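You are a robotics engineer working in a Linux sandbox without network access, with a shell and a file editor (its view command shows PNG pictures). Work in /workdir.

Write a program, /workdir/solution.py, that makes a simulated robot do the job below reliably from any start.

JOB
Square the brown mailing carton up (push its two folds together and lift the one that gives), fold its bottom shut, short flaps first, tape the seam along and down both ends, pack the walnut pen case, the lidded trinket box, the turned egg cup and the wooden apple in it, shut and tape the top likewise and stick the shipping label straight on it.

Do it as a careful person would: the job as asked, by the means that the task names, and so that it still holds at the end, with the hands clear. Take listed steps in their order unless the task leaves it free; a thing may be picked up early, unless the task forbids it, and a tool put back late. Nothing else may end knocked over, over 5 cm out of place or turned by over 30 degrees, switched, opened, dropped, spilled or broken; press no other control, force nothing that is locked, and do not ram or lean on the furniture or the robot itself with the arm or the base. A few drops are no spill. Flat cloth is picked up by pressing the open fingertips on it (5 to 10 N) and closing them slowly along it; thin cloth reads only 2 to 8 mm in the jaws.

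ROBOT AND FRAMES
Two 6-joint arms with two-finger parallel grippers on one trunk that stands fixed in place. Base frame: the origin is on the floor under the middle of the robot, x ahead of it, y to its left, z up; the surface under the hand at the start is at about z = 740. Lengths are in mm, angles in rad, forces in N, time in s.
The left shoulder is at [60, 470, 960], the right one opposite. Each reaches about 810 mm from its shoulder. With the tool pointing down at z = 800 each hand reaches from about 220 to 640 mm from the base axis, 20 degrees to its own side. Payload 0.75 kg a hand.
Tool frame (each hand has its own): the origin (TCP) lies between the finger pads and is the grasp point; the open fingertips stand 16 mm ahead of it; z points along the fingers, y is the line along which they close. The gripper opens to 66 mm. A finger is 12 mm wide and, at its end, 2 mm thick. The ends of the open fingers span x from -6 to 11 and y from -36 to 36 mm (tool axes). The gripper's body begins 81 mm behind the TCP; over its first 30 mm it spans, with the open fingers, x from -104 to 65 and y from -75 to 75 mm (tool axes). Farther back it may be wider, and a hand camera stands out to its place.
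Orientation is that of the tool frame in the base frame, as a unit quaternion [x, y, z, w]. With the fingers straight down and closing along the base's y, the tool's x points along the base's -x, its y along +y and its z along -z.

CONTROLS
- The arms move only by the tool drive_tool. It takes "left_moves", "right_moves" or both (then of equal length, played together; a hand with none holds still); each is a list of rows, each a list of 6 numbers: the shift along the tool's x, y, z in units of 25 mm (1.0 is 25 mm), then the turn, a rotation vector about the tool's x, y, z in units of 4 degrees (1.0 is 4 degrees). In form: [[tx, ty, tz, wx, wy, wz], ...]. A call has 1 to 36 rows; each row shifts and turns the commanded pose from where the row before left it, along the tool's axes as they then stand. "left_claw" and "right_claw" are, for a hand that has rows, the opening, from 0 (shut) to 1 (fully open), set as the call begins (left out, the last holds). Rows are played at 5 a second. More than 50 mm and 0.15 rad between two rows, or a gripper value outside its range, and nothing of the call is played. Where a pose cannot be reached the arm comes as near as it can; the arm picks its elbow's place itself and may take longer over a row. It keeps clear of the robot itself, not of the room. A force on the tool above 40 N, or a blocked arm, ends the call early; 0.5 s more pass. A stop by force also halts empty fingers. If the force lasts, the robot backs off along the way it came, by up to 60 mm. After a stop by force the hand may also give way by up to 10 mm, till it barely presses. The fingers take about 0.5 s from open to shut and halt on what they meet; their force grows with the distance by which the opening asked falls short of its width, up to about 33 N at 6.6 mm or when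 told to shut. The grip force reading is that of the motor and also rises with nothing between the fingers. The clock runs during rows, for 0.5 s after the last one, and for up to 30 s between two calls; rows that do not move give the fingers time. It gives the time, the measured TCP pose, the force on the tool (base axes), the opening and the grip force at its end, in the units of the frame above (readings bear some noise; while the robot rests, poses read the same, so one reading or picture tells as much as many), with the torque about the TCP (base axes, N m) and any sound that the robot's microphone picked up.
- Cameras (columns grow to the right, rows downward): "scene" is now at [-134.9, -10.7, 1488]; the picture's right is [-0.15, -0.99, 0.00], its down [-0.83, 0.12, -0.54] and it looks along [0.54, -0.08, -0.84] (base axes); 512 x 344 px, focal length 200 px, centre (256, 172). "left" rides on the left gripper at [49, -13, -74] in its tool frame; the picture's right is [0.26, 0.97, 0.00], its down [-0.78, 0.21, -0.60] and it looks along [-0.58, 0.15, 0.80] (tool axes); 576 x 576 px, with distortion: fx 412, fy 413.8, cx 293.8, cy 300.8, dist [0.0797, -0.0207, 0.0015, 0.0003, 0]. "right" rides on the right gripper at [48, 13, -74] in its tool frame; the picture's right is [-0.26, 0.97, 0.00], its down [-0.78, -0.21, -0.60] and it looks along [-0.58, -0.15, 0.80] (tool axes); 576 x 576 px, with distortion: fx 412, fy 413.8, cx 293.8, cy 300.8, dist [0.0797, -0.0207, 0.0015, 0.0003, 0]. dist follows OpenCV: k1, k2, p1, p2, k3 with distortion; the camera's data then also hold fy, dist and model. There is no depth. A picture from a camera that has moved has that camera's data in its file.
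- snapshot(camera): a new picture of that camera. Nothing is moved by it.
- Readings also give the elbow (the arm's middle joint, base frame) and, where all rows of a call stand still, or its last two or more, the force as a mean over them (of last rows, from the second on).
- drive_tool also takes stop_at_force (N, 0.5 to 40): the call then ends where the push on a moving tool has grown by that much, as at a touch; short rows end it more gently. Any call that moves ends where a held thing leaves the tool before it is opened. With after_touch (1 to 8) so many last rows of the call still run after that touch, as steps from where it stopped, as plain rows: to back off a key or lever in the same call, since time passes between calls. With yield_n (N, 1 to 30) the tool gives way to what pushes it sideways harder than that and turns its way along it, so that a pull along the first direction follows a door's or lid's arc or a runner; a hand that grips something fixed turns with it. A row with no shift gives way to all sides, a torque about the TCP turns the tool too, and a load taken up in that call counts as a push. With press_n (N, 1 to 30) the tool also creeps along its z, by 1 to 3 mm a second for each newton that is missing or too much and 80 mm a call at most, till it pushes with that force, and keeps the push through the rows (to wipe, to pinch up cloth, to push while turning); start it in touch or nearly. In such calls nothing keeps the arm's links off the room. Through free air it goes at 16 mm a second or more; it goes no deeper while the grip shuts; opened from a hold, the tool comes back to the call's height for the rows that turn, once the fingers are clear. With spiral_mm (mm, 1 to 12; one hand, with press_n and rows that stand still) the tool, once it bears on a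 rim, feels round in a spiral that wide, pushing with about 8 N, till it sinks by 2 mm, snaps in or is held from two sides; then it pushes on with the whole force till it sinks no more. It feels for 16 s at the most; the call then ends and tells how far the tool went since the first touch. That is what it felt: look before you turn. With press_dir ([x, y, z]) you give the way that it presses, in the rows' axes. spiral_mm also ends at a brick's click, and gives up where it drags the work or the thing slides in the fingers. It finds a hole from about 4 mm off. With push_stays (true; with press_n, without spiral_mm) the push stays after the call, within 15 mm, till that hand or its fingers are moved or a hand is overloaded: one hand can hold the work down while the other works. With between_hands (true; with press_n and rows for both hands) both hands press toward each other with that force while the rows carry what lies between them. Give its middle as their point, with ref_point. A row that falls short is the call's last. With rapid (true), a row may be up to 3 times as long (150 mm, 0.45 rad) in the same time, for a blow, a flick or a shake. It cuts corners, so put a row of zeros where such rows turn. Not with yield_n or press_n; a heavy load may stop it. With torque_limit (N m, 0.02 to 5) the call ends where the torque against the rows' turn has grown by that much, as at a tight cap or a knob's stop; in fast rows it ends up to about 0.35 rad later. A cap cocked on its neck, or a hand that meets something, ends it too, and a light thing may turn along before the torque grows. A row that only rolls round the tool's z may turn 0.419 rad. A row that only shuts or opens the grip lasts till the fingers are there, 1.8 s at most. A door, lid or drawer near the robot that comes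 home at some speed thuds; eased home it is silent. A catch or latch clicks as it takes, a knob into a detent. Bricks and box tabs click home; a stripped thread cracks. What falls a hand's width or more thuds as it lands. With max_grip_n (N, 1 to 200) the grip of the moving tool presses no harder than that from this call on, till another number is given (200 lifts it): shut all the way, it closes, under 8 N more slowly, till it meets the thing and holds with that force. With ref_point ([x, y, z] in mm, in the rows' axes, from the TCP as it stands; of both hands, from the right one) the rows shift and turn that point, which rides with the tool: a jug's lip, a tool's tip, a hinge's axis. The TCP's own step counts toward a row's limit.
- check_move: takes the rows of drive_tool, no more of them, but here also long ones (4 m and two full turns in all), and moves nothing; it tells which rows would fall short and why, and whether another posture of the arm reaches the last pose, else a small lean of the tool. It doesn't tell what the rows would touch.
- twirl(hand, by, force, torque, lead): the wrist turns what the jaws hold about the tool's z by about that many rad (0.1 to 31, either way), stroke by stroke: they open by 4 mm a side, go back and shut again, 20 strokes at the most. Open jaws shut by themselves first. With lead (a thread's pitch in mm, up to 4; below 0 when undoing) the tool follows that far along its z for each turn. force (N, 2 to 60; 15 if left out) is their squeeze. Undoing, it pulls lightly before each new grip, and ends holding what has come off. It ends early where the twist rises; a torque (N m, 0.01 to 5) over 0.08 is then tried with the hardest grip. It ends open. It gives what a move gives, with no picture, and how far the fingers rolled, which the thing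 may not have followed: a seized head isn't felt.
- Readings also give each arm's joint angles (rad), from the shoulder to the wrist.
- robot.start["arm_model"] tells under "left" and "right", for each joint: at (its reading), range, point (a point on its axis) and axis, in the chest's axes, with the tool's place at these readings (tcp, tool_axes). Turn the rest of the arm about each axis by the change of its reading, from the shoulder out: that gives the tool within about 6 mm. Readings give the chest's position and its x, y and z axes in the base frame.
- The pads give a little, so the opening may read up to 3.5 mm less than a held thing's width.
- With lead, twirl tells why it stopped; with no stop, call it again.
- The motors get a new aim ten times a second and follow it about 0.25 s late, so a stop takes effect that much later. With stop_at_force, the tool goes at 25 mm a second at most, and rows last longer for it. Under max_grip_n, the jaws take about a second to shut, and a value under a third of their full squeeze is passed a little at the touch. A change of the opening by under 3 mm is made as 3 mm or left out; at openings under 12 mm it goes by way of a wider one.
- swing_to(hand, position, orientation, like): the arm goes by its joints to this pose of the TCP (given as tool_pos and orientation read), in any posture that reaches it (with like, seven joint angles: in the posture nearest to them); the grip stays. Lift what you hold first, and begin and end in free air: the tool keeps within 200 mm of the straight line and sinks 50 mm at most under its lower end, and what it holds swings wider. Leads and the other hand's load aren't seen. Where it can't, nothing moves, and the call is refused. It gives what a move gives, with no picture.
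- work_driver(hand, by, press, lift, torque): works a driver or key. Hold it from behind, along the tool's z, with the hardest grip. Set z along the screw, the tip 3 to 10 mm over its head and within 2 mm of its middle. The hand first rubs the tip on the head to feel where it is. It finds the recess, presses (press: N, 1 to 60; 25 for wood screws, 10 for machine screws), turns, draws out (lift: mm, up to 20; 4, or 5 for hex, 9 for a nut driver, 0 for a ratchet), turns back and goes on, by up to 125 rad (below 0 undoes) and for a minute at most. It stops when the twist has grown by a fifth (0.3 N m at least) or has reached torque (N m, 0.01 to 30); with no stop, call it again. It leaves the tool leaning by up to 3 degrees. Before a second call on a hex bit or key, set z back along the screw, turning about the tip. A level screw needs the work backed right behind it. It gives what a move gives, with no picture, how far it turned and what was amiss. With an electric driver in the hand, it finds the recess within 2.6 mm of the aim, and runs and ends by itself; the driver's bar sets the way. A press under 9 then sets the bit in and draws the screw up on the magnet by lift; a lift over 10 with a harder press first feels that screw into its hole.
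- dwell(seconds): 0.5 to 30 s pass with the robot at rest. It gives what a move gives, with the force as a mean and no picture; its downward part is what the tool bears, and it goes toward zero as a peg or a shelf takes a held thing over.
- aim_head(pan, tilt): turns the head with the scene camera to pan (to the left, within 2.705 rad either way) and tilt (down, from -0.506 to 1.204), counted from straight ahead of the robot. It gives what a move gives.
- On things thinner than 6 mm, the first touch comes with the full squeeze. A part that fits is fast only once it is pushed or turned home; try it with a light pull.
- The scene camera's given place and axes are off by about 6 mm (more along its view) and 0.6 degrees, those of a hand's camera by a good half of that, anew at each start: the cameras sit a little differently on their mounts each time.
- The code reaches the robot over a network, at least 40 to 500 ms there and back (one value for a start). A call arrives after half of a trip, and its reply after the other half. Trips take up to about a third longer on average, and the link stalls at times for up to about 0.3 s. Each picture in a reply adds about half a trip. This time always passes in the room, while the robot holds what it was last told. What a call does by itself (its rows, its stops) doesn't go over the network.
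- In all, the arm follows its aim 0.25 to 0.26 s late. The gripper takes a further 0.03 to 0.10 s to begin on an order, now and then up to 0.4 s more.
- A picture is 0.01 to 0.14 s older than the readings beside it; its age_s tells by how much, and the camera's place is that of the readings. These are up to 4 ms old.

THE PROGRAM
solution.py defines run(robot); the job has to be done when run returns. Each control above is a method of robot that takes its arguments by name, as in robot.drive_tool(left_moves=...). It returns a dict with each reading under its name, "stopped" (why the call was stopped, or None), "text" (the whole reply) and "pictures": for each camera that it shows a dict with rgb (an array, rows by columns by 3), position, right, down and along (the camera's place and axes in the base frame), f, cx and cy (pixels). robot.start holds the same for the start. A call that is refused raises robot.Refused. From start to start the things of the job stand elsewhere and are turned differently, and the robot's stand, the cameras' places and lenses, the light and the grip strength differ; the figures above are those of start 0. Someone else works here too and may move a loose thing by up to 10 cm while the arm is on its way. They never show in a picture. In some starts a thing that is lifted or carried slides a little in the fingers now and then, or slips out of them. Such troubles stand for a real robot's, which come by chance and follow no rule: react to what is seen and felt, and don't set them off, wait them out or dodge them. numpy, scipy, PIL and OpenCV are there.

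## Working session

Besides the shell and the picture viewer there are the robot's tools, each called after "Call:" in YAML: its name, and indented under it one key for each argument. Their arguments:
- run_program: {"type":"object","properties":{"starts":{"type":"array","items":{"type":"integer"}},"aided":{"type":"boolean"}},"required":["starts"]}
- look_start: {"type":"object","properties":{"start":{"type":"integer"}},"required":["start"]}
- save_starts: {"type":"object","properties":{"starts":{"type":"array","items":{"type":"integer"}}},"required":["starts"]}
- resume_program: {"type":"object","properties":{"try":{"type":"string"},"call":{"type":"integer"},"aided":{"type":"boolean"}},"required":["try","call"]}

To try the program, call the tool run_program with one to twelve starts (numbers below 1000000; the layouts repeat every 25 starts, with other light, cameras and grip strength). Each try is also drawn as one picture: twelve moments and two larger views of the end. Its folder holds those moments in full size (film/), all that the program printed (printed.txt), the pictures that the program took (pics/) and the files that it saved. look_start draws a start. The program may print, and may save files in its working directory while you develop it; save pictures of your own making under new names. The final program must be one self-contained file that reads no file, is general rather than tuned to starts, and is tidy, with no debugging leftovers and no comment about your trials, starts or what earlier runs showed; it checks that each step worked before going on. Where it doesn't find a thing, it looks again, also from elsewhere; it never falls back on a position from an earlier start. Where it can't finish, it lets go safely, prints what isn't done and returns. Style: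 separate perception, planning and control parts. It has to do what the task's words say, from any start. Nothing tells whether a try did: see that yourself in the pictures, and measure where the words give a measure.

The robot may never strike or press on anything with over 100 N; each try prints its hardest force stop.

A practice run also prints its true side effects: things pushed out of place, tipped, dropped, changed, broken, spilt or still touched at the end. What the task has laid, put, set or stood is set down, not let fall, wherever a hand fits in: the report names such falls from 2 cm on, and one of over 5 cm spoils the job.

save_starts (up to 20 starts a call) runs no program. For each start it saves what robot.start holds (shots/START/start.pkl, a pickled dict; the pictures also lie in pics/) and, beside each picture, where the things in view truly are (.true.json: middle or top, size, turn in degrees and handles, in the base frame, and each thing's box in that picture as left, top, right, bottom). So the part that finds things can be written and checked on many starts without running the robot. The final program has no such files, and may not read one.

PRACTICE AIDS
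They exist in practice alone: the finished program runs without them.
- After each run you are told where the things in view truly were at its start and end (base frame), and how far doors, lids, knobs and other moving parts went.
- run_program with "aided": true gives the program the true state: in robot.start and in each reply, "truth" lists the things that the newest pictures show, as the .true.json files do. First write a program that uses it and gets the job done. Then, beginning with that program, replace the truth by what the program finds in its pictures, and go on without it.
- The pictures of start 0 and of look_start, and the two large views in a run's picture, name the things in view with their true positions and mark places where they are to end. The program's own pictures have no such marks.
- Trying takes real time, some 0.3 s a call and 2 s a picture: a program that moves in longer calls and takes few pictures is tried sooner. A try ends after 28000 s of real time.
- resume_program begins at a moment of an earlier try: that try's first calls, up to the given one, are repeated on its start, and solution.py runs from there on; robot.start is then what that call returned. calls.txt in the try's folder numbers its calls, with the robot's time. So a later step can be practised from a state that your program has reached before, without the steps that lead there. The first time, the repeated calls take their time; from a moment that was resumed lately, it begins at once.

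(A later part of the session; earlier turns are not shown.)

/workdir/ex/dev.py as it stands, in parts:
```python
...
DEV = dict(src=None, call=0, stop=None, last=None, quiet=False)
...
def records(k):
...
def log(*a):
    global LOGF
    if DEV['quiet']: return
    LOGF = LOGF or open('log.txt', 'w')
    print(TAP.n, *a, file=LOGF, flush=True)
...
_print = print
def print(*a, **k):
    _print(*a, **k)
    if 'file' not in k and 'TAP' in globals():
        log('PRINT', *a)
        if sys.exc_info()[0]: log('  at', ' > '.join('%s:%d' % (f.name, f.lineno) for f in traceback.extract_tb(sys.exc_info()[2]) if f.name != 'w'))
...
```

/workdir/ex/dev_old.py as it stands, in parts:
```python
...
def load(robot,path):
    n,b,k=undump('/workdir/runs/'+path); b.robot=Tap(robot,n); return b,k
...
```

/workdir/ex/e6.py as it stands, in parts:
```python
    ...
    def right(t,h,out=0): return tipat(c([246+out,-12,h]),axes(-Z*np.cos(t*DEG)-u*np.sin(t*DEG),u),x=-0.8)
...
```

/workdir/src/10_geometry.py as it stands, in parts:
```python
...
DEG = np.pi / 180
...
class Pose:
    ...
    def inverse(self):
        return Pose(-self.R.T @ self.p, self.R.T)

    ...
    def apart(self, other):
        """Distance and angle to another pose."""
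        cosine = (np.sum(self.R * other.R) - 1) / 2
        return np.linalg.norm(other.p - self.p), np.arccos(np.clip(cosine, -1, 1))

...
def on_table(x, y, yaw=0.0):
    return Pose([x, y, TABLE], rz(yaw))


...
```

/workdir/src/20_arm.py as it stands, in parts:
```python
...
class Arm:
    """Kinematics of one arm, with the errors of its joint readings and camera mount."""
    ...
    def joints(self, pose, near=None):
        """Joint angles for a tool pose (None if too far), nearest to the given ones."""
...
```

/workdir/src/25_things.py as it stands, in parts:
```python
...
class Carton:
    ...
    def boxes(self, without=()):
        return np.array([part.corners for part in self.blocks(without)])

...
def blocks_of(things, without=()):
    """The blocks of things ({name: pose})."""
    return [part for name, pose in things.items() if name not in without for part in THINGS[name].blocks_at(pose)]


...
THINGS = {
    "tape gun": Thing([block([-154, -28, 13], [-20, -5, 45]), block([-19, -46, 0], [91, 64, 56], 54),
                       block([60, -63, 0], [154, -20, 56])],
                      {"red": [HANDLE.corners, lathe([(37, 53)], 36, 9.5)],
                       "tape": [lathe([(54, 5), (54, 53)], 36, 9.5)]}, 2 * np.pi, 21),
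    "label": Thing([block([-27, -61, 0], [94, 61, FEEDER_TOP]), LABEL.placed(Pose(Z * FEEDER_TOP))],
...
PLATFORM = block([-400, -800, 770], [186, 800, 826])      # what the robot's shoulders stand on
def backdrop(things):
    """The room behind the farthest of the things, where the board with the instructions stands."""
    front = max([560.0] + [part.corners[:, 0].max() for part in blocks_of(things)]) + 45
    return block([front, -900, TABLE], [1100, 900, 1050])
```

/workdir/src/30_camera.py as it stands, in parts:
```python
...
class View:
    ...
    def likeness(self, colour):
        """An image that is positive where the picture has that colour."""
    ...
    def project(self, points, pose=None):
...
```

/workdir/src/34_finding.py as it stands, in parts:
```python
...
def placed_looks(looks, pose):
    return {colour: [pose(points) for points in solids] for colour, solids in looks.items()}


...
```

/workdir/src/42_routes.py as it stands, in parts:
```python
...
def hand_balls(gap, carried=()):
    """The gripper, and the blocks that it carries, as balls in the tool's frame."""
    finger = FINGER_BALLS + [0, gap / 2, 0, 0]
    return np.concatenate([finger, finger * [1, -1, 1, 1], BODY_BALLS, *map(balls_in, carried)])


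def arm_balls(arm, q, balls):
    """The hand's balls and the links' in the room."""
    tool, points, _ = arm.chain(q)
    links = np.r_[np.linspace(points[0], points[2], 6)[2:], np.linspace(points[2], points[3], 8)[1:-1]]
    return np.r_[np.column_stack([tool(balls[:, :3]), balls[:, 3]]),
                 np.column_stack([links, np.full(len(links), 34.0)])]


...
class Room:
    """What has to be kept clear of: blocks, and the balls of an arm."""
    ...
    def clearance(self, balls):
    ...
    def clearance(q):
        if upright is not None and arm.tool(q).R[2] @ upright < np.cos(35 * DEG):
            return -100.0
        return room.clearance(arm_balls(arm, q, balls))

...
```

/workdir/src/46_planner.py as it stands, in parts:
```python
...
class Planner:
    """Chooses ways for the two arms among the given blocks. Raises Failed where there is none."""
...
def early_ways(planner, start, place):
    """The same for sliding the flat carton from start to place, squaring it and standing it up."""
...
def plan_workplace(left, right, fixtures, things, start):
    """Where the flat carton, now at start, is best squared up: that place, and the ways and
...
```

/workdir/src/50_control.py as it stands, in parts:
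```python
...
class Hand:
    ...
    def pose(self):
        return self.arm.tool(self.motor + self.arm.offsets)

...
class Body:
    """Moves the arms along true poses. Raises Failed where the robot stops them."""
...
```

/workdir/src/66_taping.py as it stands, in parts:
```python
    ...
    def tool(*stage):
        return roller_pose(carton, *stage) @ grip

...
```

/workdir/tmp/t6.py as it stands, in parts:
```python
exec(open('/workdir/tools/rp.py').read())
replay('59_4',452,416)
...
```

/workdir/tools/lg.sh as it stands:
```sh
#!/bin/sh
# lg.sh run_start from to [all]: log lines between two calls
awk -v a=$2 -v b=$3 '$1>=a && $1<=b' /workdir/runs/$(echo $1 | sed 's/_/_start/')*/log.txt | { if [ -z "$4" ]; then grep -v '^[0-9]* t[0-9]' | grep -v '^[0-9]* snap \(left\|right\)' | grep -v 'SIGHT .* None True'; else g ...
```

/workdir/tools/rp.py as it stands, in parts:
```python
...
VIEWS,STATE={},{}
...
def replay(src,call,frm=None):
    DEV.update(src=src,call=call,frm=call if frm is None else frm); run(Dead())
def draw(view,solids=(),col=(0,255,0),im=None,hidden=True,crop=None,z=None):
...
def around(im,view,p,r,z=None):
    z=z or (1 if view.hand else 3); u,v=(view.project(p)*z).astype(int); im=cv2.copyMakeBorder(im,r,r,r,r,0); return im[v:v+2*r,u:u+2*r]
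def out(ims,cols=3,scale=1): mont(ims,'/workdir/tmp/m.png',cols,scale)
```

```bash
cd /workdir
for s in 0 2 5; do echo == $s; W=150 tools/lg.sh 061_$s 0 190 'WORKPLACE\|TRACK' | sed 's/make_room:[0-9]*<attempt:[0-9]*//; s/\[0. 0. 0. 0.\]//' | head -9; done; W=140 tools/lg.sh 061_5 0 110 'slide:' | sed 's/<make_room:[0-9]*//' | head -12
```

```text
== 0
45 TRACK  [ 422.2 -250.3 745.9] yaw -114.7 lean 2.0  err [ 0.7 0. -0.3] spread 0.0 yaw -0.4 0.3s
46 WORKPLACE (([ 382., -200., 740.]), np.float64(-104.66153228324193), ['trinket box', 'apple', 'pen case', 'egg cup']) 3.1s
145 TRACK  [ 411.1 -255.8 745.9] yaw -117.0 lean 2.0  err [ 0. 0.3 -0.3] spread 0.0 yaw -0.8 0.5s
146 WORKPLACE (([ 370., -200., 740.]), np.float64(-107.02549068588537), []) 0.9s
162 TRACK  [ 379.9 -264.5 745.9] yaw -118.9 lean 2.0  err [-0.2 0. -0.3] spread 0.0 yaw -0.7 0.3s
163 WORKPLACE (([ 406., -215., 740.]), np.float64(-98.94446209404764), []) 1.0s
177 TRACK  [ 403.3 -286.4 745.9] yaw -112.8 lean 2.0  err [ 0.1 0.2 -0.3] spread 0.0 yaw -0.5 0.2s
178 WORKPLACE (([ 382., -215., 740.]), np.float64(-102.78700767705503), []) 0.8s
== 2
45 TRACK  [ 411.7 -128. 745.9] yaw -106.4 lean 2.0  err [ 1.4 -0.2 -0.3] spread 0.0 yaw -0.2 0.3s
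46 WORKPLACE (([ 394., -170., 740.]), np.float64(-106.40123018840124), ['apple', 'egg cup']) 2.5s
108 TRACK  [ 386.6 -209.4 745.9] yaw -108.4 lean 2.0  err [ 1.9 -0.4 -0.3] spread 0.0 yaw -0.1 0.3s
109 WORKPLACE (([ 382., -170., 740.]), np.float64(-108.37254349364395), []) 0.7s
123 TRACK  [ 376.7 -230.7 745.9] yaw -118.3 lean 2.0  err [ 1.2 0.5 -0.3] spread 0.0 yaw 0.9 0.3s
124 WORKPLACE (([ 394., -185., 740.]), np.float64(-108.31170752940753), []) 0.7s
137 TRACK  [ 376.7 -242.7 745.9] yaw -115.8 lean 2.0  err [ 1.6 -0.1 -0.3] spread 0.0 yaw 0.4 0.3s
138 WORKPLACE (([ 394., -185., 740.]), np.float64(-105.80533864220708), []) 0.7s
154 TRACK  [ 379. -249. 745.9] yaw -114.9 lean 2.0  err [ 1.9 0.1 -0.3] spread 0.0 yaw 0.3 0.2s
== 5
46 TRACK  [ 396.6 -266. 745.9] yaw -91.4 lean 2.0  err [ 0.4 -0.1 -0.3] spread 0.0 yaw -0.2 0.3s
47 WORKPLACE (([ 370., -200., 740.]), np.float64(-91.41138192715225), ['trinket box', 'apple']) 2.0s
109 TRACK  [ 396.8 -266.1 745.9] yaw -91.4 lean 2.0  err [ 0.6 -0.2 -0.3] spread 0.0 yaw -0.2 0.3s
110 WORKPLACE (([ 370., -200., 740.]), np.float64(-91.42149414047181), []) 0.7s
124 TRACK  [ 396.8 -266. 745.9] yaw -91.4 lean 2.0  err [ 0.7 -0.1 -0.3] spread 0.0 yaw -0.2 0.3s
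125 WORKPLACE (([ 370., -200., 740.]), np.float64(-91.43518742392278), []) 0.7s
139 TRACK  [ 396.8 -266.1 745.9] yaw -91.4 lean 2.0  err [ 0.7 -0.1 -0.3] spread 0.0 yaw -0.2 0.3s
140 WORKPLACE (([ 370., -200., 740.]), np.float64(-91.43808896377162), []) 0.7s
157 TRACK  [ 396.8 -265.9 745.9] yaw -91.4 lean 2.0  err [ 0.7 -0. -0.3] spread 0.0 yaw -0.2 0.3s
96 t189 begin:1888<slide:2246 | r [ 399.2 -252.1 906. ] lag [ -6.5 -13.9 -80. ] F [-2 -1 1] push [0. 0. 0.] gap 66.0
97 t191 slide:2247 | r [ 401.1 -250.2 845.5] lag [ -8.3 -15.8 -79.5] F [0 0 1] push [0. 0. 0.] gap 66.0
98 t192 slide:2248 | r [ 400.6 -251.9 842.9] lag [ -7.8 -14.1 -76.9] F [0 0 1] push [-0. -0. -6.] gap 66.0
99 t193 trace:1795<slide:2249 | r [ 387.6 -262.8 839.2] lag [ -6.1 -4.7 -73.2] F [ 4 1 -1] push [-6.1 -6.6 -6. ] gap 66.0
100 t194 trace:1795<slide:2249 | r [ 377. -265.4 839.1] lag [ -6.9 -3.7 -73.1] F [ 3 2 -2] push [-6.6 -6.2 -6. ] gap 66.0
101 t195 trace:1795<slide:2249 | r [ 370.3 -265.5 838.9] lag [ -5.8 -4.4 -72.9] F [ 3 2 -1] push [-7. -5.6 -6. ] gap 66.0
102 t196 trace:1795<slide:2249 | r [ 370.2 -265.4 839. ] lag [ -5.7 -4.5 -73. ] F [ 3 2 -1] push [-7.1 -5.5 -6. ] gap 66.0
103 t196 trace:1795<slide:2249 | r [ 370.1 -265.4 839.1] lag [ -5.6 -4.5 -73.1] F [ 2 3 -1] push [-7.2 -5.4 -6. ] gap 66.0
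104 t198 slide:2250 | r [ 371.4 -259.6 840.8] lag [ -7. -10.3 -74.8] F [ 1 0 -1] push [-0. -0. -2.] gap 66.0
105 t200 slide:2251 | r [ 372.8 -258.2 904.2] lag [ -8.4 -11.7 -78.2] F [ 0 1 -2] push [0. 0. 0.] gap 66.0
```

```bash
cd /workdir; W=190 tools/lg.sh 061_5 70 92 'TEXT\|STOP\|grip_on\|move_item\|put_down\|let_go' | sed 's/<[a-z_]*:[0-9]*//; s/push \[0. 0. 0.\]//' | cut -c1-170| tail -16; echo; W=140 tools/lg.sh 061_2 90 125 'slide:' | sed 's/<make_room:[0-9]*//' | head -24
```

```text
82 t153 settle:1810 | r [400.8 2.3 767. ] lag [0.3 0.5 0. ] F [ 4 6 -2]  gap 66.0
83 t155 claw:1813 | r [401.4 1.9 767.4] lag [-0.3 1. -0.4] F [2 3 0]  gap 52.4
84 t156 move_item:2073 | r [402. 1.8 811.6] lag [-0.9 1.1 0.4] F [ 1 1 -3]  gap 52.4
86 TEXT right hand out of reach, approached as far as the arm can: row 20 (row 20: the arm would meet the robot's body; short by 3.0 mm and 0.035 rad)
86 t168 begin:1888 | r [ 241.4 -516.6 823.8] lag [-5.2 -3.4 -1.8] F [ 3 0 -1]  gap 52.4
87 TEXT right hand out of reach, approached as far as the arm can: row 1 (row 1: the arm would meet the robot's body; short by 13.0 mm and 0.017 rad)
87 t169 put_down:2080 | r [ 241.1 -516.5 823.8] lag [ -4.9 -3.5 -21.8] F [ 2 -1 -2]  gap 52.4
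88 TEXT right hand out of reach, approached as far as the arm can: row 1 (row 1: the arm would meet the robot's body; short by 15.0 mm and 0.035 rad)
88 t170 settle:1810 | r [ 241. -516.5 823.8] lag [ -4.8 -3.5 -21.8] F [ 2 -1 -1]  gap 52.4
89 TEXT right hand out of reach, approached as far as the arm can: row 1 (row 1: the arm would meet the robot's body; short by 11.0 mm and 0.035 rad)
89 t171 settle:1810 | r [ 240.9 -516.5 823.8] lag [ -4.7 -3.5 -21.8] F [ 2 -1 -2]  gap 52.4
90 TEXT right hand out of reach, approached as far as the arm can: row 1 (row 1: the arm would meet the robot's body; short by 5.0 mm and 0.017 rad)
90 t171 settle:1810 | r [ 240.8 -516.6 823.8] lag [ -4.6 -3.4 -21.8] F [ 2 0 -1]  gap 52.4
91 t172 settle:1810 | r [ 240.5 -519. 823.8] lag [ -4.3 -1. -21.8] F [ 0 1 -1]  gap 52.4
92 TEXT right hand out of reach, approached as far as the arm can: row 2 (row 2: the arm would meet the robot's body; short by 3.0 mm and 0.0 rad)
92 t173 put_down:2082 | r [ 240.5 -519. 823.8] lag [ -4.3 -1. -56.3] F [0 0 0]  gap 52.4

90 t179 slide:2247 | r [ 408.6 -125.9 769. ] lag [-0.5 -1. -3. ] F [0 0 1] push [0. 0. 0.] gap 66.0
91 t181 slide:2248 | r [ 408.5 -126.1 768.4] lag [-0.4 -0.9 -2.4] F [0 0 9] push [-0. -0. -6.] gap 66.0
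92 t182 trace:1795<slide:2249 | r [ 403.6 -138.4 768.8] lag [ 0. -1.4 -2.8] F [ 3 4 -2] push [-0.4 -0.5 -6. ] gap 66.0
93 t183 trace:1795<slide:2249 | r [ 398.6 -150.3 768.8] lag [ 0.7 -2.3 -2.8] F [2 3 0] push [-0.7 -1.1 -6. ] gap 66.0
94 t184 trace:1795<slide:2249 | r [ 396.4 -165.1 768.6] lag [-1.5 -0.4 -2.6] F [3 3 1] push [-0.8 -1.9 -6. ] gap 66.0
95 t185 trace:1795<slide:2249 | r [ 390.5 -177.7 768.6] lag [-0.1 -0.6 -2.6] F [2 3 0] push [-1.6 -2.4 -6. ] gap 66.0
96 t186 trace:1795<slide:2249 | r [ 387. -191.3 768.6] lag [-1. 0.2 -2.6] F [3 4 0] push [-1.8 -2.7 -6. ] gap 66.0
97 t187 trace:1795<slide:2249 | r [ 381.6 -203. 768.9] lag [-0. -1. -2.9] F [3 4 1] push [-2.2 -2.8 -6. ] gap 66.0
98 t188 trace:1795<slide:2249 | r [ 377.4 -216.3 768.9] lag [-0.2 -0.6 -2.9] F [3 2 1] push [-2.4 -3.2 -6. ] gap 66.0
99 t189 trace:1795<slide:2249 | r [ 371.8 -229.3 768.9] lag [ 1. -0.3 -2.9] F [3 3 0] push [-2.6 -3.5 -6. ] gap 66.0
100 t190 trace:1795<slide:2249 | r [ 370.7 -237.1 769. ] lag [-0.1 1. -3. ] F [3 4 0] push [-2.1 -3.4 -6. ] gap 66.0
101 t191 trace:1795<slide:2249 | r [ 370.7 -237.3 769. ] lag [-0.1 1.2 -3. ] F [2 2 0] push [-2. -3. -6.] gap 66.0
102 t192 trace:1795<slide:2249 | r [ 370.7 -237.5 769.1] lag [-0.1 1.4 -3.1] F [ 2 2 -1] push [-1.9 -2.5 -6. ] gap 66.0
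103 t193 slide:2250 | r [ 370.9 -237.1 769.1] lag [-0.3 1. -3.1] F [ 0 0 -1] push [-0. -0. -2.] gap 66.0
104 t195 slide:2251 | r [ 372.4 -234.3 829.6] lag [-1.9 -1.7 -3.6] F [ 0 0 -1] push [0. 0. 0.] gap 66.0
110 t205 begin:1888<slide:2246 | r [ 382.3 -205.1 826.5] lag [ 0.7 -3.2 -0.5] F [0 0 1] push [0. 0. 0.] gap 66.0
111 t207 slide:2247 | r [ 383. -205.5 768.9] lag [-0. -2.8 -2.9] F [-1 -1 6] push [0. 0. 0.] gap 66.0
112 t209 slide:2248 | r [ 383.1 -205.6 768.8] lag [-0.1 -2.6 -2.8] F [ 1 -1 12] push [-0. -0. -6.] gap 66.0
113 t210 trace:1795<slide:2249 | r [ 374.5 -215.5 768.7] lag [-0.4 -1.7 -2.7] F [4 3 0] push [-0.5 -1.1 -6. ] gap 66.0
114 t211 trace:1795<slide:2249 | r [ 366.5 -226.2 768.7] lag [-1.3 -0.1 -2.7] F [3 2 0] push [-1. -2. -6.] gap 65.7
115 t212 trace:1795<slide:2249 | r [ 357.5 -234.9 768.7] lag [-1.1 -0.3 -2.7] F [3 4 1] push [-1.7 -2.2 -6. ] gap 66.0
116 t213 trace:1795<slide:2249 | r [ 356.5 -235.7 768.9] lag [-0.1 0.5 -2.9] F [4 3 2] push [-2.3 -2.5 -6. ] gap 66.0
117 t214 trace:1795<slide:2249 | r [ 356.5 -235.7 768.9] lag [-0.2 0.5 -2.9] F [2 1 0] push [-2.3 -2.3 -6. ] gap 66.0
118 t215 slide:2250 | r [ 355.3 -236.2 768.9] lag [ 1. 1. -2.9] F [ 1 1 -1] push [-0. -0. -2.] gap 66.0
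```

```bash
cd /workdir
cat > tmp/t.py <<'E'
import pickle,glob
exec(''.join(open(f).read() for f in sorted(glob.glob('/workdir/src/*.py'))))
L=pickle.load(open('/workdir/tmp/lay2.pkl','rb')); l,r=Arm('left'),Arm('right')
for s in range(25):
    lay=L[s]; F=on_table(*lay['flat']); T={n:on_table(*v) for n,v in lay['things'].items()}; fx=[PLATFORM,backdrop(T)]
    p,_,_,loose=plan_workplace(l,r,fx,T,F)
    if p is F: continue
    why=''
    try: w,b=early_ways(Planner(l,r,fx+blocks_of({'label':T['label']})),F,F); why='room %s'%[round(x.room) for x in w]
    except Failed as e: why=str(e)[28:]
    e=F.inverse()@p
    print(s,F.p[:2].round(),round(F.yaw/DEG),'-> d',e.p[:2].round(),round(e.yaw/DEG),why,'gun' if 'tape gun' in loose else '')
E
python3 tmp/t.py
python3 - <<'E'
exec(open('/workdir/tools/rp.py').read())
R=records('61_5'); _print([k for k in R[86][2] if not k.startswith(('left','right_'))], R[86][2].get('stopped'))
replay('61_5',86,47); h=JOB.cell.right
for nm,q in(('read',h.motor+h.arm.offsets),('aim',h.q)):
    B=arm_balls(h.arm,q,hand_balls(h.gap)); _print(nm,q/DEG,h.arm.tool(q).R[:,2]*100,h.arm.tool(q).R[:,0]*100,'plat',Room([PLATFORM]).clearance(B),'axis',np.sort(np.hypot(B[:-10,0]-60,B[:-10,1]+470)-B[:-10,3])[:3],B[np.argmin(np.hypot(B[:-10,0]-60,B[:-10,1]+470)-B[:-10,3])])
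E
```

```text
0 [ 450. -189.] -115 -> d [ 39. -57.] 10  stop the left fold 
2 [427. -62.] -106 -> d [105. -30.] 0  lift the right fold 
3 [ 356. -111.] -61 -> d [-15.  38.] -10  stop the left fold 
5 [ 401. -197.] -92 -> d [  5. -31.] 0 room [42, 60, 18] 
7 [ 393. -261.] -94 -> d [-89. -29.] 0  stop the left fold 
8 [ 381. -166.] -73 -> d [-53.  17.] 0 room [44, 60, 16] 
10 [ 373. -148.] -80 -> d [-38.   3.] 0 room [46, 60, 16] 
11 [ 411. -291.] -71 -> d [-59.  16.] 0  stop the left fold 
13 [ 435. -127.] -94 -> d [  1. -41.] 0  lift the right fold 
15 [ 389. -119.] -100 -> d [ 7. -6.] 0 room [46, 23, 16] 
16 [ 405. -250.] -90 -> d [-20.   1.] 0 room [0, 60, 19] 
19 [469. -26.] -82 -> d [ 76. -62.] 0  lift the right fold gun
22 [ 319. -112.] -89 -> d [104.  49.] 0  stand the carton up gun
23 [ 400. -140.] -101 -> d [ 19. -15.] 0 room [38, 35, 19] 
['stopped', 'text', 'time', 'right hand out of reach, approached as far as the arm can', "right joints allow a turn about the tool's z of", 'chest position', 'chest axes', 'head pan, tilt', 'truth', 'pictures'] None
ended at call 86
read [-14.9  -9.6 153.5   0.8  35.7 162.6] [   0.9    0.6 -100. ] [99.9  3.3  1. ] plat 40.6322662138567 axis [ 81.8  91.3 107.9] [ 159.  -510.   945.1   25. ]
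aim [-15.8  -4.4 155.2   0.   29.2 164.2] [  -0.   -0. -100.] [100.   0.  -0.] plat 25.988291010964716 axis [ 78.3  87.5 104.5] [ 155.2 -510.   924.    25. ]
```

```bash
cd /workdir; grep -h 'out of reach' runs/061_start*/log.txt runs/059_start4/log.txt | cut -c1-150 | awk '{print $3, $13,$14,$15,$16,$17,$18,$19,$20,$21,$22,$23,$24,$25,$26}' | sort | uniq -c | sort -rn | head -12; W=140 tools/lg.sh 061_0 125 161 'slide:' | sed 's/<make_room:[0-9]*//; s/ gap.*//; s/trace:1795<//' | head -22;  W=140 tools/lg.sh 061_8 40 150 'WORKPL\|TRACK make'; W=140 tools/lg.sh 061_10 40 150 'WORKPL\|TRACK'; W=140 tools/lg.sh 061_11 40 170 'WORKPL\|TRACK'
```

```text
     15 right arm can: row 1 (row 1: the arm would meet the robot's body; short
      1 right arm can: row 9 (row 9: the arm would meet the robot's body; short
      1 right arm can: row 8 (row 8: joint 6 at its end (1 is at
      1 right arm can: row 6 (row 6: the arm would meet the robot's body; short
      1 right arm can: row 5 (row 5: joint 6 at its end (1 is at
      1 right arm can: row 4 (row 4: the arm would meet the robot's body; short
      1 right arm can: row 3 (row 3: joint 6 at its end (1 is at
      1 right arm can: row 26 (row 26: joint 6 at its end (1 is at
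      1 right arm can: row 20 (row 20: the arm would meet the robot's body; short
      1 right arm can: row 2 (row 2: the arm would meet the robot's body; short
      1 right arm can: row 16 (row 16: the arm would meet the robot's body; short
      1 right arm can: row 13 (row 13: joint 5, 6 at its end (1 is
130 t252 begin:1888<slide:2246 | r [ 417.9 -248.7 828.2] lag [ 0.8 -0.1 -2.2] F [1 0 3] push [0. 0. 0.]
131 t254 slide:2247 | r [ 417.4 -246.9 768.6] lag [ 1.3 -1.8 -2.6] F [1 0 1] push [0. 0. 0.]
132 t255 slide:2248 | r [ 417. -247.5 767.4] lag [ 1.7 -1.2 -1.4] F [2 1 9] push [-0. -0. -6.]
133 t256 slide:2249 | r [ 406.5 -252.5 767.7] lag [-0.6 -0.3 -1.7] F [5 3 0] push [ 0.7 -0.2 -6. ]
134 t258 slide:2249 | r [ 392.5 -256.8 767.4] lag [ 0.4 0. -1.4] F [4 2 0] push [ 0.4 -0.4 -6. ]
135 t259 slide:2249 | r [ 380.3 -260.4 767.5] lag [-0.3 -0.4 -1.5] F [ 3 2 -1] push [ 0.6 -0.3 -6. ]
136 t260 slide:2249 | r [ 366.9 -265.4 767.7] lag [ 0.2 0.7 -1.7] F [ 4 3 -2] push [ 0.4 -0.5 -6. ]
137 t261 slide:2249 | r [ 360.4 -266.7 767.7] lag [ 0.2 -0.1 -1.7] F [ 3 2 -2] push [ 0.6 -0.2 -6. ]
138 t262 slide:2249 | r [ 360.1 -266.8 767.6] lag [ 0.5 0. -1.6] F [ 3 2 -2] push [ 0.7 -0.2 -6. ]
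139 t262 slide:2249 | r [ 359.8 -267.3 768. ] lag [ 0.9 0.5 -2. ] F [ 3 2 -2] push [ 1. -0.1 -6. ]
140 t264 slide:2250 | r [ 358.2 -265.3 767.9] lag [ 2.4 -1.4 -1.9] F [ 0 1 -3] push [-0. -0. -2.]
141 t266 slide:2251 | r [ 359.3 -263.8 828.8] lag [ 1.3 -2.9 -2.8] F [ 0 0 -3] push [0. 0. 0.]
147 t276 begin:1888<slide:2246 | r [ 405.4 -254.9 827.6] lag [ 2.3 0.7 -1.6] F [1 0 1] push [0. 0. 0.]
148 t279 slide:2247 | r [ 406.4 -253.6 767.2] lag [ 1.3 -0.6 -1.2] F [1 0 3] push [0. 0. 0.]
149 t280 slide:2248 | r [ 406.4 -253.6 767.1] lag [ 1.3 -0.6 -1.1] F [ 0 0 10] push [-0. -0. -6.]
150 t281 slide:2249 | r [ 395.3 -256.6 767.4] lag [-1.3 -0.1 -1.4] F [5 2 0] push [ 0.6 -0. -6. ]
151 t282 slide:2249 | r [ 380.8 -258.3 767.7] lag [-0.6 -1. -1.7] F [4 1 2] push [-0.1 -0.3 -6. ]
152 t283 slide:2249 | r [ 366.6 -261.9 767.5] lag [-0.1 -0.1 -1.5] F [5 1 0] push [-0.6 -0.8 -6. ]
153 t284 slide:2249 | r [ 353.2 -264.9 767.7] lag [-0.5 0.4 -1.7] F [4 2 0] push [-0.6 -0.8 -6. ]
154 t285 slide:2249 | r [ 345.5 -266.4 767.6] lag [ 0.3 0.6 -1.6] F [4 3 0] push [-0.9 -0.7 -6. ]
155 t286 slide:2249 | r [ 343.8 -265.1 767.8] lag [ 2.1 -0.7 -1.8] F [ 2 1 -1] push [-0.6 -0.4 -6. ]
156 t287 slide:2249 | r [ 343.8 -265.1 767.8] lag [ 2.1 -0.7 -1.8] F [ 1 1 -1] push [ 0.5 -0.5 -6. ]
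46 TRACK make_room:2642<attempt:2675 [ 406.5 -230.7 745.9] yaw -73.0 lean 2.0 [0. 0. 0. 0.] err [-0.6 0.1 -0.3] spread 0.0 yaw 0.3 0.3s
47 WORKPLACE (([ 370., -140., 740.]), np.float64(-72.98594982387243), ['trinket box', 'apple', 'egg cup']) 1.8s
128 TRACK make_room:2642<attempt:2675 [ 392.1 -206.1 745.9] yaw -72.6 lean 2.0 [0. 0. 0. 0.] err [-0.5 -0.4 -0.3] spread 0.0 yaw 0.7 0.3s
129 WORKPLACE (([ 371.2, -139.3, 740. ]), np.float64(-72.61774368683534), []) 0.5s
45 TRACK make_room:2642<attempt:2675 [ 384.9 -221.3 745.9] yaw -81.0 lean 2.0 [0. 0. 0. 0.] err [ 1. -0.5 -0.3] spread 0.0 yaw -0.1 0.2s
46 WORKPLACE (([ 370., -110., 740.]), np.float64(-80.95614049130857), ['trinket box', 'apple']) 1.2s
103 TRACK make_room:2642<attempt:2675 [ 382.9 -183.8 745.9] yaw -81.2 lean 2.0 [0. 0. 0. 0.] err [-0.3 -1. -0.3] spread 0.0 yaw 0.6 0.3s
104 WORKPLACE (([ 372.1, -114.7, 740. ]), np.float64(-81.17767953557104), []) 0.5s
107 TRACK square_up:2322<attempt:2675 [ 383. -183.7 745.9] yaw -81.1 lean 2.0 [0. 0. 0. 0.] err [-0.2 -0.9 -0.3] spread 0.0 yaw 0.7 0.3s
112 TRACK open_out:2264<square_up:2323 [ 382.3 -182.7 745.9] yaw -81.1 lean 2.0 [0. 0. 0. 0.] err [-0.1 0.2 -0.4] spread 0.9 yaw 0.8 0.3s
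145 TRACK FAILED overfold:2316<square_up:2328
148 TRACK FAILED square_up:2322<attempt:2675
45 TRACK make_room:2642<attempt:2675 [ 429.9 -357.7 745.9] yaw -70.8 lean 2.0 [0. 0. 0. 0.] err [ 0.8 0.3 -0.3] spread 0.0 yaw -0.3 0.3s
46 WORKPLACE (([ 406., -230., 740.]), np.float64(-70.75807118696945), ['trinket box', 'apple', 'pen case', 'egg cup']) 3.5s
152 TRACK make_room:2642<attempt:2675 [ 430.1 -295.8 745.9] yaw -69.8 lean 2.0 [0. 0. 0. 0.] err [ 1.5 -0.1 -0.3] spread 0.0 yaw -0.4 0.3s
153 WORKPLACE (([ 406. , -230.1, 740. ]), np.float64(-69.83583396553271), []) 0.5s
156 TRACK square_up:2322<attempt:2675 [ 430.1 -295.6 745.9] yaw -69.8 lean 2.0 [0. 0. 0. 0.] err [ 1.5 0.1 -0.3] spread 0.0 yaw -0.4 0.3s
161 TRACK open_out:2264<square_up:2323 [ 429.6 -295.6 745.9] yaw -69.6 lean 2.0 [0. 0. 0. 0.] err [ 0. -0.3 -0.4] spread 0.9 yaw -0.2 0.3s
```

```bash
cd /workdir; f(){ sed 's/<[a-z_]*:[0-9]*//; s/ gap [0-9.]*//g; s/ t[0-9]* / /; s/\[ /[/g'; }; W=250 tools/lg.sh 061_10 117 142 '' | f | cut -c1-215 | sed -n '4,21p'; echo;  W=250 tools/lg.sh 061_11 165 175 '' | f | cut -c1-215 | tail -12 | head -9
```

```text
175 STOP stopped in row 5 (right hand): the arm was blocked; the commanded pose is now the measured one
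175 PRINT Trouble with the step 'square the carton up': the move was stopped (stopped in row 5 (right hand): the arm was blocked; the commanded pose is now the measured one).
175 at attempt:2675 > <lambda>:2618 > square_up:2323 > <genexpr>:2323 > open_out:2282 > raise_fold:2270 > move:1776 > follow:1740
175 PRINT failed at call 175
```

```bash
cd /workdir; cat > tools/mv.sh <<'E'
#!/bin/sh
# mv.sh run_start from to: all log lines, compact
awk -v a=$2 -v b=$3 '$1>=a && $1<=b' /workdir/runs/$(echo $1 | sed 's/_/_start/')*/log.txt | grep -v '^[0-9]* snap \(left\|right\)' | sed -E 's/<[a-z_]+:[0-9]+//; s/ t[0-9]+ / /; s/array//g; s/ +/ /g; s/\[ /[/g; s/ \]/]/g; s/ push \[-?0. -?0. -?0.\]//g; s/(-?[0-9]+)\.[0-9]?/\1/g; s/ \|/|/g' | cut -c1-${W:-190}
E
chmod +x tools/mv.sh; tools/mv.sh 061_10 118 140; echo; tools/mv.sh 061_11 166 174
```

```text
118 settle:1810| r [401 -365 757] lag [-0 0 0] F [-6 -3 12] gap 64
119 settle:1810| r [401 -365 757] lag [-0 0 0] F [-5 -3 13] gap 64
120 settle:1810| r [401 -366 757] lag [-0 0 0] F [-5 -2 13] gap 64
121 settle:1810| r [401 -366 757] lag [-0 0 -0] F [-2 -3 10] gap 65
122 open_out:2277| l [324 2 753] lag [-3 -5 1] F [-6 12 21] push [-0 -0 -8] gap 0
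123 raise_fold:2270| l [324 2 753] lag [-3 -4 1] F [-5 14 21] push [0 -4 -8] gap 0| r [399 -356 757] lag [0 -6 -0] F [0 -5 3] push [-0 5 -0] gap 66
124 raise_fold:2270| l [325 2 753] lag [-3 -4 1] F [-6 17 20] push [1 -10 -8] gap 0| r [400 -356 757] lag [0 -6 -0] F [2 -13 5] push [-2 12 -0] gap 66
125 raise_fold:2270| l [324 1 753] lag [-3 -4 0] F [-4 18 18] push [1 -10 -8] gap 0| r [399 -356 769] lag [0 -5 -0] F [3 -11 -2] push [-2 12 -0] gap 66
126 raise_fold:2270| l [324 1 753] lag [-3 -3 1] F [-8 28 22] push [3 -20 -8] gap 0| r [400 -355 771] lag [-0 -6 -2] F [7 -20 0] push [-3 23 -1] gap 66
127 raise_fold:2270| l [325 1 753] lag [-3 -3 0] F [-6 20 22] push [2 -12 -8] gap 0| r [401 -354 786] lag [-1 -4 -1] F [5 -16 -2] push [-2 15 -1] gap 66
128 raise_fold:2270| l [325 0 753] lag [-3 -3 0] F [-5 14 18] push [1 -6 -8] gap 0| r [402 -346 822] lag [-4 0 -3] F [2 -9 0] push [-1 7 -1] gap 66
129 raise_fold:2270| l [325 0 753] lag [-4 -3 0] F [-3 8 16] push [0 -4 -8] gap 0| r [396 -314 858] lag [-3 -0 -3] F [2 -5 1] push [-0 4 -1] gap 66
130 raise_fold:2270| l [325 0 753] lag [-4 -2 0] F [-6 12 19] push [0 -2 -8] gap 0| r [384 -253 885] lag [-0 -1 -3] F [0 -4 -1] push [-0 2 -1] gap 66
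131 square_up:2326| r [383 -253 885] lag [0 -2 0] F [-2 -3 2] push [-0 2 -3] gap 66
132 overfold:2304| r [384 -252 885] lag [-1 4 2] F [-3 -10 10] push [-0 3 -15] gap 66
133 overfold:2306| l [325 0 753] lag [-4 -2 1] F [-8 13 15] gap 0
134 overfold:2307| l [309 84 895] lag [-1 -2 6] F [2 -3 -1] gap 0
135 overfold:2308| r [374 -212 883] lag [3 -4 6] F [-3 -2 0] push [-0 1 -11] gap 66
136 overfold:2309| r [371 -182 882] lag [0 -1 2] F [-2 -4 0] push [-0 0 -4] gap 66
137 overfold:2310| r [362 -112 835] lag [-1 0 1] F [-2 -4 0] gap 66
139 overfold:2312| r [387 -270 951] lag [-1 -0 -0] F [0 0 -2] gap 66
140 park:1906| l [332 323 1186] lag [-0 2 1] F [0 0 -2] gap 0

166 open_out:2275| l [336 -126 754] lag [-2 -3 0] F [-6 13 11] gap 0| r [484 -469 757] lag [-0 -2 -0] F [1 0 1] gap 65
167 settle:1810| r [484 -470 757] lag [-0 -0 -0] F [4 0 -3] gap 65
168 settle:1810| r [485 -471 758] lag [-0 0 -0] F [-2 -1 1] gap 65
169 settle:1810| r [485 -471 757] lag [-1 -0 0] F [-3 1 1] gap 65
170 settle:1810| r [484 -471 757] lag [-0 -0 0] F [4 -1 -2] gap 65
171 open_out:2277| l [337 -127 754] lag [-3 -3 0] F [-5 9 15] push [-0 -0 -8] gap 0
172 raise_fold:2270| l [337 -128 754] lag [-3 -2 0] F [-5 11 16] push [1 -4 -8] gap 0| r [482 -464 757] lag [0 -4 0] F [3 -6 -3] push [-2 5 -0] gap 65
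173 raise_fold:2270| l [337 -128 754] lag [-3 -2 0] F [-7 16 17] push [3 -9 -8] gap 0| r [482 -464 758] lag [0 -4 -0] F [6 -12 -2] push [-4 12 -0] gap 65
174 raise_fold:2270| l [337 -128 754] lag [-3 -2 0] F [-7 15 16] push [3 -9 -8] gap 0| r [482 -463 769] lag [0 -4 -0] F [6 -12 -2] push [-4 12 -0] gap 65
```

```bash
cd /workdir; cat > tmp/t.py <<'E'
import sys
exec(open('/workdir/tools/rp.py').read())
DEV['quiet']=True
_tk=Body.take
def take(b,rep):
    _tk(b,rep); h=b.right
    if h.sent is not None and np.linalg.norm(h.push)>12 and TAP.n>100:
        q=h.arm.joints(h.sent,h.motor); _print(TAP.n,'push %.0f'%np.linalg.norm(h.push),'dist %.0f'%h.sent.apart(h.read)[0],'ang %.1f'%(h.sent.apart(h.read)[1]/DEG),(q-h.motor)/DEG,h.force,h.pose.p,rep['stopped'] and 'STOP')
Body.take=take
replay(sys.argv[1],int(sys.argv[2]))
E
python3 tmp/t.py 61_11 175; python3 tmp/t.py 61_8 155;  tools/mv.sh 061_8 153 160 | cut -c1-150; tools/mv.sh 061_11 215 230 | grep raise_f | tail -2
```

```text
173 push 13 dist 33 ang 2.8 [ 3.8 -1.   1.   1.4  0.1  0.2] [  6.  -12.   -1.9] [ 482.8 -464.1  758.2] None
174 push 13 dist 33 ang 3.1 [ 3.9 -1.   1.1  1.   0.5  0.3] [  6.1 -11.8  -1.9] [ 482.4 -463.8  769.8] None
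175 push 24 dist 64 ang 6.2 [ 7.5 -0.6  1.5  2.4  0.8  0.3] [-1.4  1.5  0.6] [ 483.6 -464.4  772.7] STOP
Trouble with the step 'square the carton up': the move was stopped (stopped in row 5 (right hand): the arm was blocked; the commanded pose is now the measured one).
failed at call 175
ended at call 175
149 push 13 dist 27 ang 3.3 [3.6 0.3 0.9 0.6 0.1 0.1] [  3.9 -10.5   1.3] [ 437.5 -379.   758.5] None
150 push 13 dist 27 ang 3.1 [ 3.6 -1.1  1.1  0.5  0.3  0.3] [  6.4 -10.7  -3.9] [ 437.6 -378.1  769.7] None
151 push 24 dist 52 ang 5.7 [ 7.  -0.7  1.3  2.   0.3  0.2] [ 10.2 -22.4  -1.7] [ 437.9 -377.9  772.3] None
152 push 16 dist 34 ang 3.7 [ 4.3 -1.1  0.5  2.   0.8 -0.5] [  6.5 -16.   -1.2] [ 436.7 -376.5  785.2] None
ended at call 155
153 raise_fold:2270| l [303 -37 754] lag [3 2 0] F [-2 6 8] push [1 -6 -8] gap 0| r [432 -363 820] lag [-2 -0 -1] F [2 -8 0] push [-2 7 -1] gap 66
154 raise_fold:2270| l [303 -37 753] lag [3 2 1] F [-1 4 5] push [1 -3 -8] gap 0| r [425 -340 854] lag [-3 5 -0] F [2 -8 2] push [-1 4 -1] gap 66
155 raise_fold:2270| l [303 -37 754] lag [3 2 0] F [-1 2 5] push [0 -2 -8] gap 0| r [406 -277 883] lag [-2 0 -1] F [4 -3 -1] push [-0 2 -1] gap 66
156 square_up:2326| r [405 -274 886] lag [-1 -2 -0] F [-3 -5 2] push [-0 2 -3] gap 66
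157 overfold:2304| r [405 -273 888] lag [-4 3 -0] F [-4 -10 13] push [-1 3 -15] gap 66
158 overfold:2306| l [303 -37 754] lag [3 1 0] F [-3 3 2] gap 0
159 overfold:2307| l [282 45 906] lag [-1 -0 -4] F [1 -2 -1] gap 0
160 overfold:2308| r [392 -235 889] lag [-0 -4 1] F [-4 -5 11] push [-0 1 -11] gap 65
230 raise_fold:2270| l [330 -127 754] lag [0 0 0] F [-3 5 5] gap 0| r [483 -459 773] lag [0 0 0] F [0 0 0] gap 65
230 at attempt:2675 > <lambda>:2618 > square_up:2323 > <genexpr>:2323 > open_out:2282 > raise_fold:2270 > move:1776 > follow:1740
```

```bash
cd /workdir
tools/mv.sh 061_6 48 62 | grep -v '^.. snap'| cut -c1-130 | tail -12; W=130 tools/lg.sh 061_7 47 113 'trinket\|claw\|MOVING' | head -24; W=160 tools/lg.sh 061_6 175 183 'TRACK\|WAY'
```

```text
54 settle:1810| r [287 35 815] lag [0 -2 -1] F [3 7 -2] gap 66
55 settle:1810| r [287 32 815] lag [0 1 -1] F [2 5 -1] gap 66
56 settle:1810| r [289 33 815] lag [-1 -0 -1] F [-2 -6 0] gap 66
57 move_item:2070| r [290 31 768] lag [-2 1 0] F [0 1 0] gap 66
58 settle:1810| r [288 32 767] lag [-0 1 2] F [0 1 2] gap 66
59 settle:1810| r [289 30 764] lag [-1 2 4] F [2 5 -2] gap 66
60 settle:1810| r [287 34 771] lag [0 -1 -2] F [0 3 -2] gap 66
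61 settle:1810| r [287 34 769] lag [0 -1 -0] F [-3 -5 1] gap 66
62 claw:1813| r [288 35 769] lag [-0 -2 0] F [1 1 1] gap 0
62 PRINT Trouble with the step 'make room': the fingers missed the trinket box.
62 at attempt:2675 > make_room:2648 > clear:2192 > <genexpr>:2192 > put_aside:2174 > move_item:2072 > grip_on:2038
62 PRINT failed at call 62
47 SIGHT trinket box None True [377.5 21.7] 0 err [-2.1 -1.5] 0.0 age 0 0.0s
47 WORKPLACE (([ 382., -230., 740.]), np.float64(-84.99999999999999), ['trinket box', 'apple', 'pen case', 'egg cup']) 2.0s
47 MOVING [('right', 24, ([377.5, 21.7]), 0), ('right', 44, ([ 580., -440.]), 0)] 0.0s
53 SIGHT trinket box right False [377.5 21.7] 0 0.0s
55 SIGHT trinket box None True [377.4 22.1] 0 err [-2.2 -1.1] 0.0 age 0 0.0s
55 MOVING [('right', 23, ([377.4, 22.1]), 0), ('right', 44, ([ 580., -440.]), 0)] 0.0s
61 SIGHT trinket box right False [377.4 22.1] 0 0.0s
63 SIGHT trinket box None False [377.4 22.1] 0 0.1s
64 SIGHT trinket box None False [377.4 22.1] 0 0.2s
66 SIGHT trinket box left True [374.7 22.5] 0 err [-4.9 -0.6] 0.0 age 0 0.1s
66 MOVING [('right', 25, ([374.7, 22.5]), 0), ('right', 44, ([ 580., -440.]), 0)] 0.0s
73 SIGHT trinket box right False [374.7 22.5] 0 0.1s
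75 SIGHT trinket box None True [377.7 21.9] 0 err [-1.9 -1.3] 0.0 age 0 0.0s
75 MOVING [('right', 23, ([377.7, 21.9]), 0), ('right', 44, ([ 580., -440.]), 0)] 0.0s
81 SIGHT trinket box right False [377.7 21.9] 0 0.1s
83 SIGHT trinket box None True [377.4 22. ] 0 err [-2.2 -1.2] 0.0 age 0 0.0s
83 MOVING [('right', 23, ([377.4, 22. ]), 0), ('right', 44, ([ 580., -440.]), 0)] 0.0s
89 SIGHT trinket box right False [377.4 22. ] 0 0.1s
91 SIGHT trinket box None True [377.4 22. ] 0 err [-2.2 -1.2] 0.0 age 0 0.0s
91 PRINT Trouble with the step 'make room': the trinket box isn't where it seems to be.
95 SIGHT trinket box None True [377.2 22. ] 0 err [-2.4 -1.2] 0.0 age 0 0.0s
95 WORKPLACE (([ 382., -230., 740.]), np.float64(-85.0), ['trinket box', 'apple', 'pen case', 'egg cup']) 2.0s
95 MOVING [('right', 23, ([377.2, 22. ]), 0), ('right', 44, ([ 580., -440.]), 0)] 0.0s
101 SIGHT trinket box right True [380.7 24.7] 0 err [1.1 1.6] 0.0 age 0 0.0s
180 TRACK stand_up:2360<attempt:2675 [367.2 -75.4 861.8] yaw -49.5 lean 86.6 [0. 0. 0. 0.] err [-1.5 2.6 0.8] spread 0.0 yaw -1.6 0.3s
183 TRACK fold_flaps:2426<attempt:2675 [367.5 -75.9 861.8] yaw -49.4 lean 87.1 [40. 0. 0. 0.] err [-0.7 1.6 0.8] spread 0.0 yaw -1.6 1.5s
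183 WAY fold the near short flap there is no room or reach to fold the near short flap
```

```bash
cd /workdir; W=130 tools/lg.sh 061_6 47 80 'trinket' | head -6; tools/mv.sh 061_7 108 113 | cut -c1-100 | head -6; cat > tmp/t.py <<'E'
exec(open('/workdir/tools/rp.py').read())
DEV['quiet']=True
ims=[]
replay('61_7',60,44)
v=VIEWS[53]; T,c,_=STATE[53]; P=T['trinket box']; im=draw(v,placed_looks(THINGS['trinket box'].looks,P)['purple'])
ims.append(around(im,v,P.p+20*Z,110)); l=v.likeness('purple'); ims.append(around(np.dstack([np.uint8(np.clip(128+100*l,0,255))]*3),v,P.p+20*Z,110))
u=v.project(P.p+25*Z).astype(int); _print(v.rgb[u[1],u[0]],v.smooth[u[1],u[0]],JOB.cell.eyes.gains,v.warmth[u[1],u[0]],v.greenness[u[1],u[0]]*100)
_fo=fit_outlines
def fit_outlines(*a):
    r=_fo(*a)
    if len(a[2])>4: _print(a[2][4:]/DEG,'->',r[0][2:]/DEG,round(r[2],2))
    return r
replay('61_6',183,180)
for n in (181,182,183):
    v=VIEWS[n]; c=JOB.cell.carton; ims.append(cv2.resize(around(draw(v,list(c.boxes())),v,c.pose.p,200),(330,330)))
out([cv2.resize(i,(330,330)) for i in ims],5)
E
python3 tmp/t.py
```

```text
50 SIGHT trinket box right True [291.7 33.1] 0 err [-0.5 1.6] 0.0 age 0 0.0s
62 PRINT Trouble with the step 'make room': the fingers missed the trinket box.
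71 SIGHT trinket box None True [337.6 -6.7] 0 err [0.3 0.6] 0.0 age 0 0.1s
71 WORKPLACE (([ 409.2, -151.6, 740. ]), np.float64(-90.05381409866955), ['trinket box', 'egg cup']) 1.4s
74 SIGHT trinket box right True [336.1 -7. ] 0 err [-1.1 0.3] 0.0 age 0 0.0s
108 move_item:2070| r [178 57 875] lag [198 -32 -106] F [-8 2 11] gap 64
109 TEXT right hand out of reach, approached as far as the arm can: row 1 (row 1: the arm would meet
109 settle:1810| r [186 56 876] lag [190 -31 -107] F [-5 2 9] gap 65
110 settle:1810| r [187 56 875] lag [189 -31 -106] F [-5 4 8] gap 65
111 settle:1810| r [187 56 875] lag [189 -31 -106] F [-6 2 8] gap 65
112 settle:1810| r [187 56 875] lag [189 -31 -106] F [-6 2 9] gap 65
ended at call 60Traceback (most recent call last):
  File "/workdir/tmp/t.py", line 7, in <module>
    u=v.project(P.p+25*Z).astype(int); _print(v.rgb[u[1],u[0]],v.smooth[u[1],u[0]],JOB.cell.eyes.gains,v.warmth[u[1],u[0]],v.greenness[u[1],u[0]]*100)
                                              ~~~~~^^^^^^^^^^^
IndexError: index -1026 is out of bounds for axis 0 with size 576
```

View /workdir/tmp/m.png

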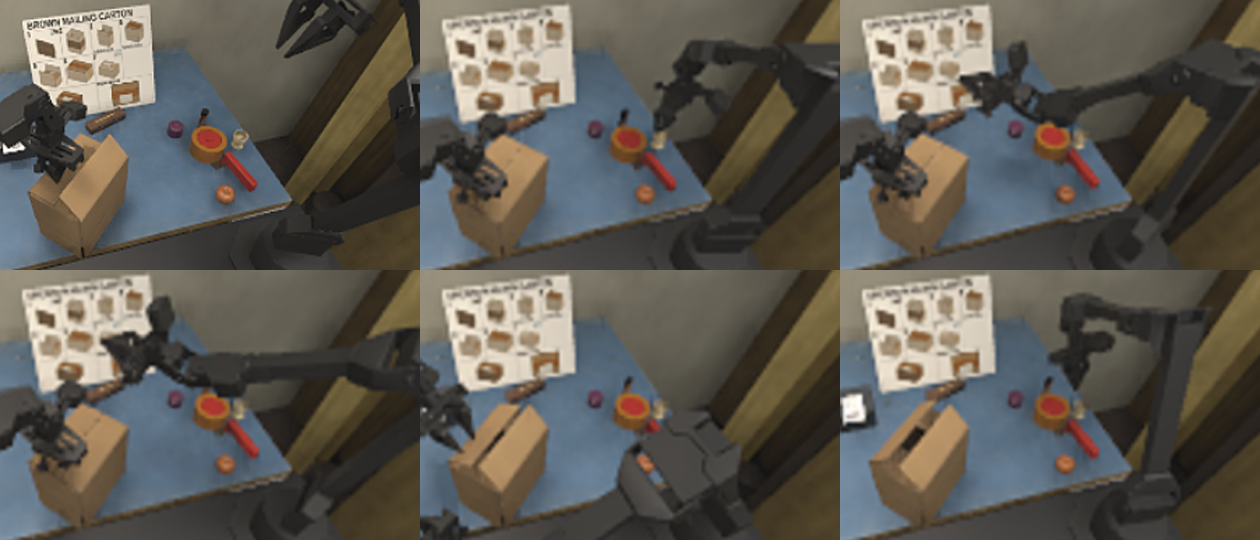

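```bash
cd /workdir; grep -n 'out of reach' runs/061_start*/log.txt | grep -v 'start5/' | head -4 | cut -c1-220; cat > tmp/t.py <<'E'
exec(open('/workdir/tools/rp.py').read())
DEV['quiet']=True
R=records('61_7')
for n in range(46,52): _print(n,R[n][0],len(R[n][1].get('right_moves',[])),np.round(R[n][2]['right_joint angles'],2).tolist(),[v for k,v in R[n][2].items() if 'reach' in k])
_f=Body.follow
def follow(b,paths,*a,**k):
    if b.right in paths and 46<TAP.n<50: _print(TAP.n,[np.round(q-b.right.arm.offsets,2).tolist() for q in paths[b.right][::max(1,len(paths[b.right])//3)]+paths[b.right][-1:]],b.right.arm.offsets/DEG)
    return _f(b,paths,*a,**k)
Body.follow=follow
replay('61_7',52,44)
E
python3 tmp/t.py
```

```text
runs/061_start7/log.txt:31:32 TEXT right hand out of reach, approached as far as the arm can: row 16 (row 16: the arm would meet the robot's body; short by 8.0 mm and 0.105 rad)
runs/061_start7/log.txt:32:33 TEXT right hand out of reach, approached as far as the arm can: row 1 (row 1: the arm would meet the robot's body; short by 11.0 mm and 0.105 rad)
runs/061_start7/log.txt:37:37 TEXT right hand out of reach, approached as far as the arm can: row 10 (row 10: joint 6 at its end (1 is at the shoulder); short by 3.0 mm and 0.017 rad)
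runs/061_start7/log.txt:40:39 TEXT right hand out of reach, approached as far as the arm can: row 26 (row 26: joint 6 at its end (1 is at the shoulder); short by 7.0 mm and 0.052 rad)Traceback (most recent call last):
  File "/workdir/tmp/t.py", line 4, in <module>
    for n in range(46,52): _print(n,R[n][0],len(R[n][1].get('right_moves',[])),np.round(R[n][2]['right_joint angles'],2).tolist(),[v for k,v in R[n][2].items() if 'reach' in k])
                                                                                        ~~~~~~~^^^^^^^^^^^^^^^^^^^^^^
KeyError: 'right_joint angles'
```

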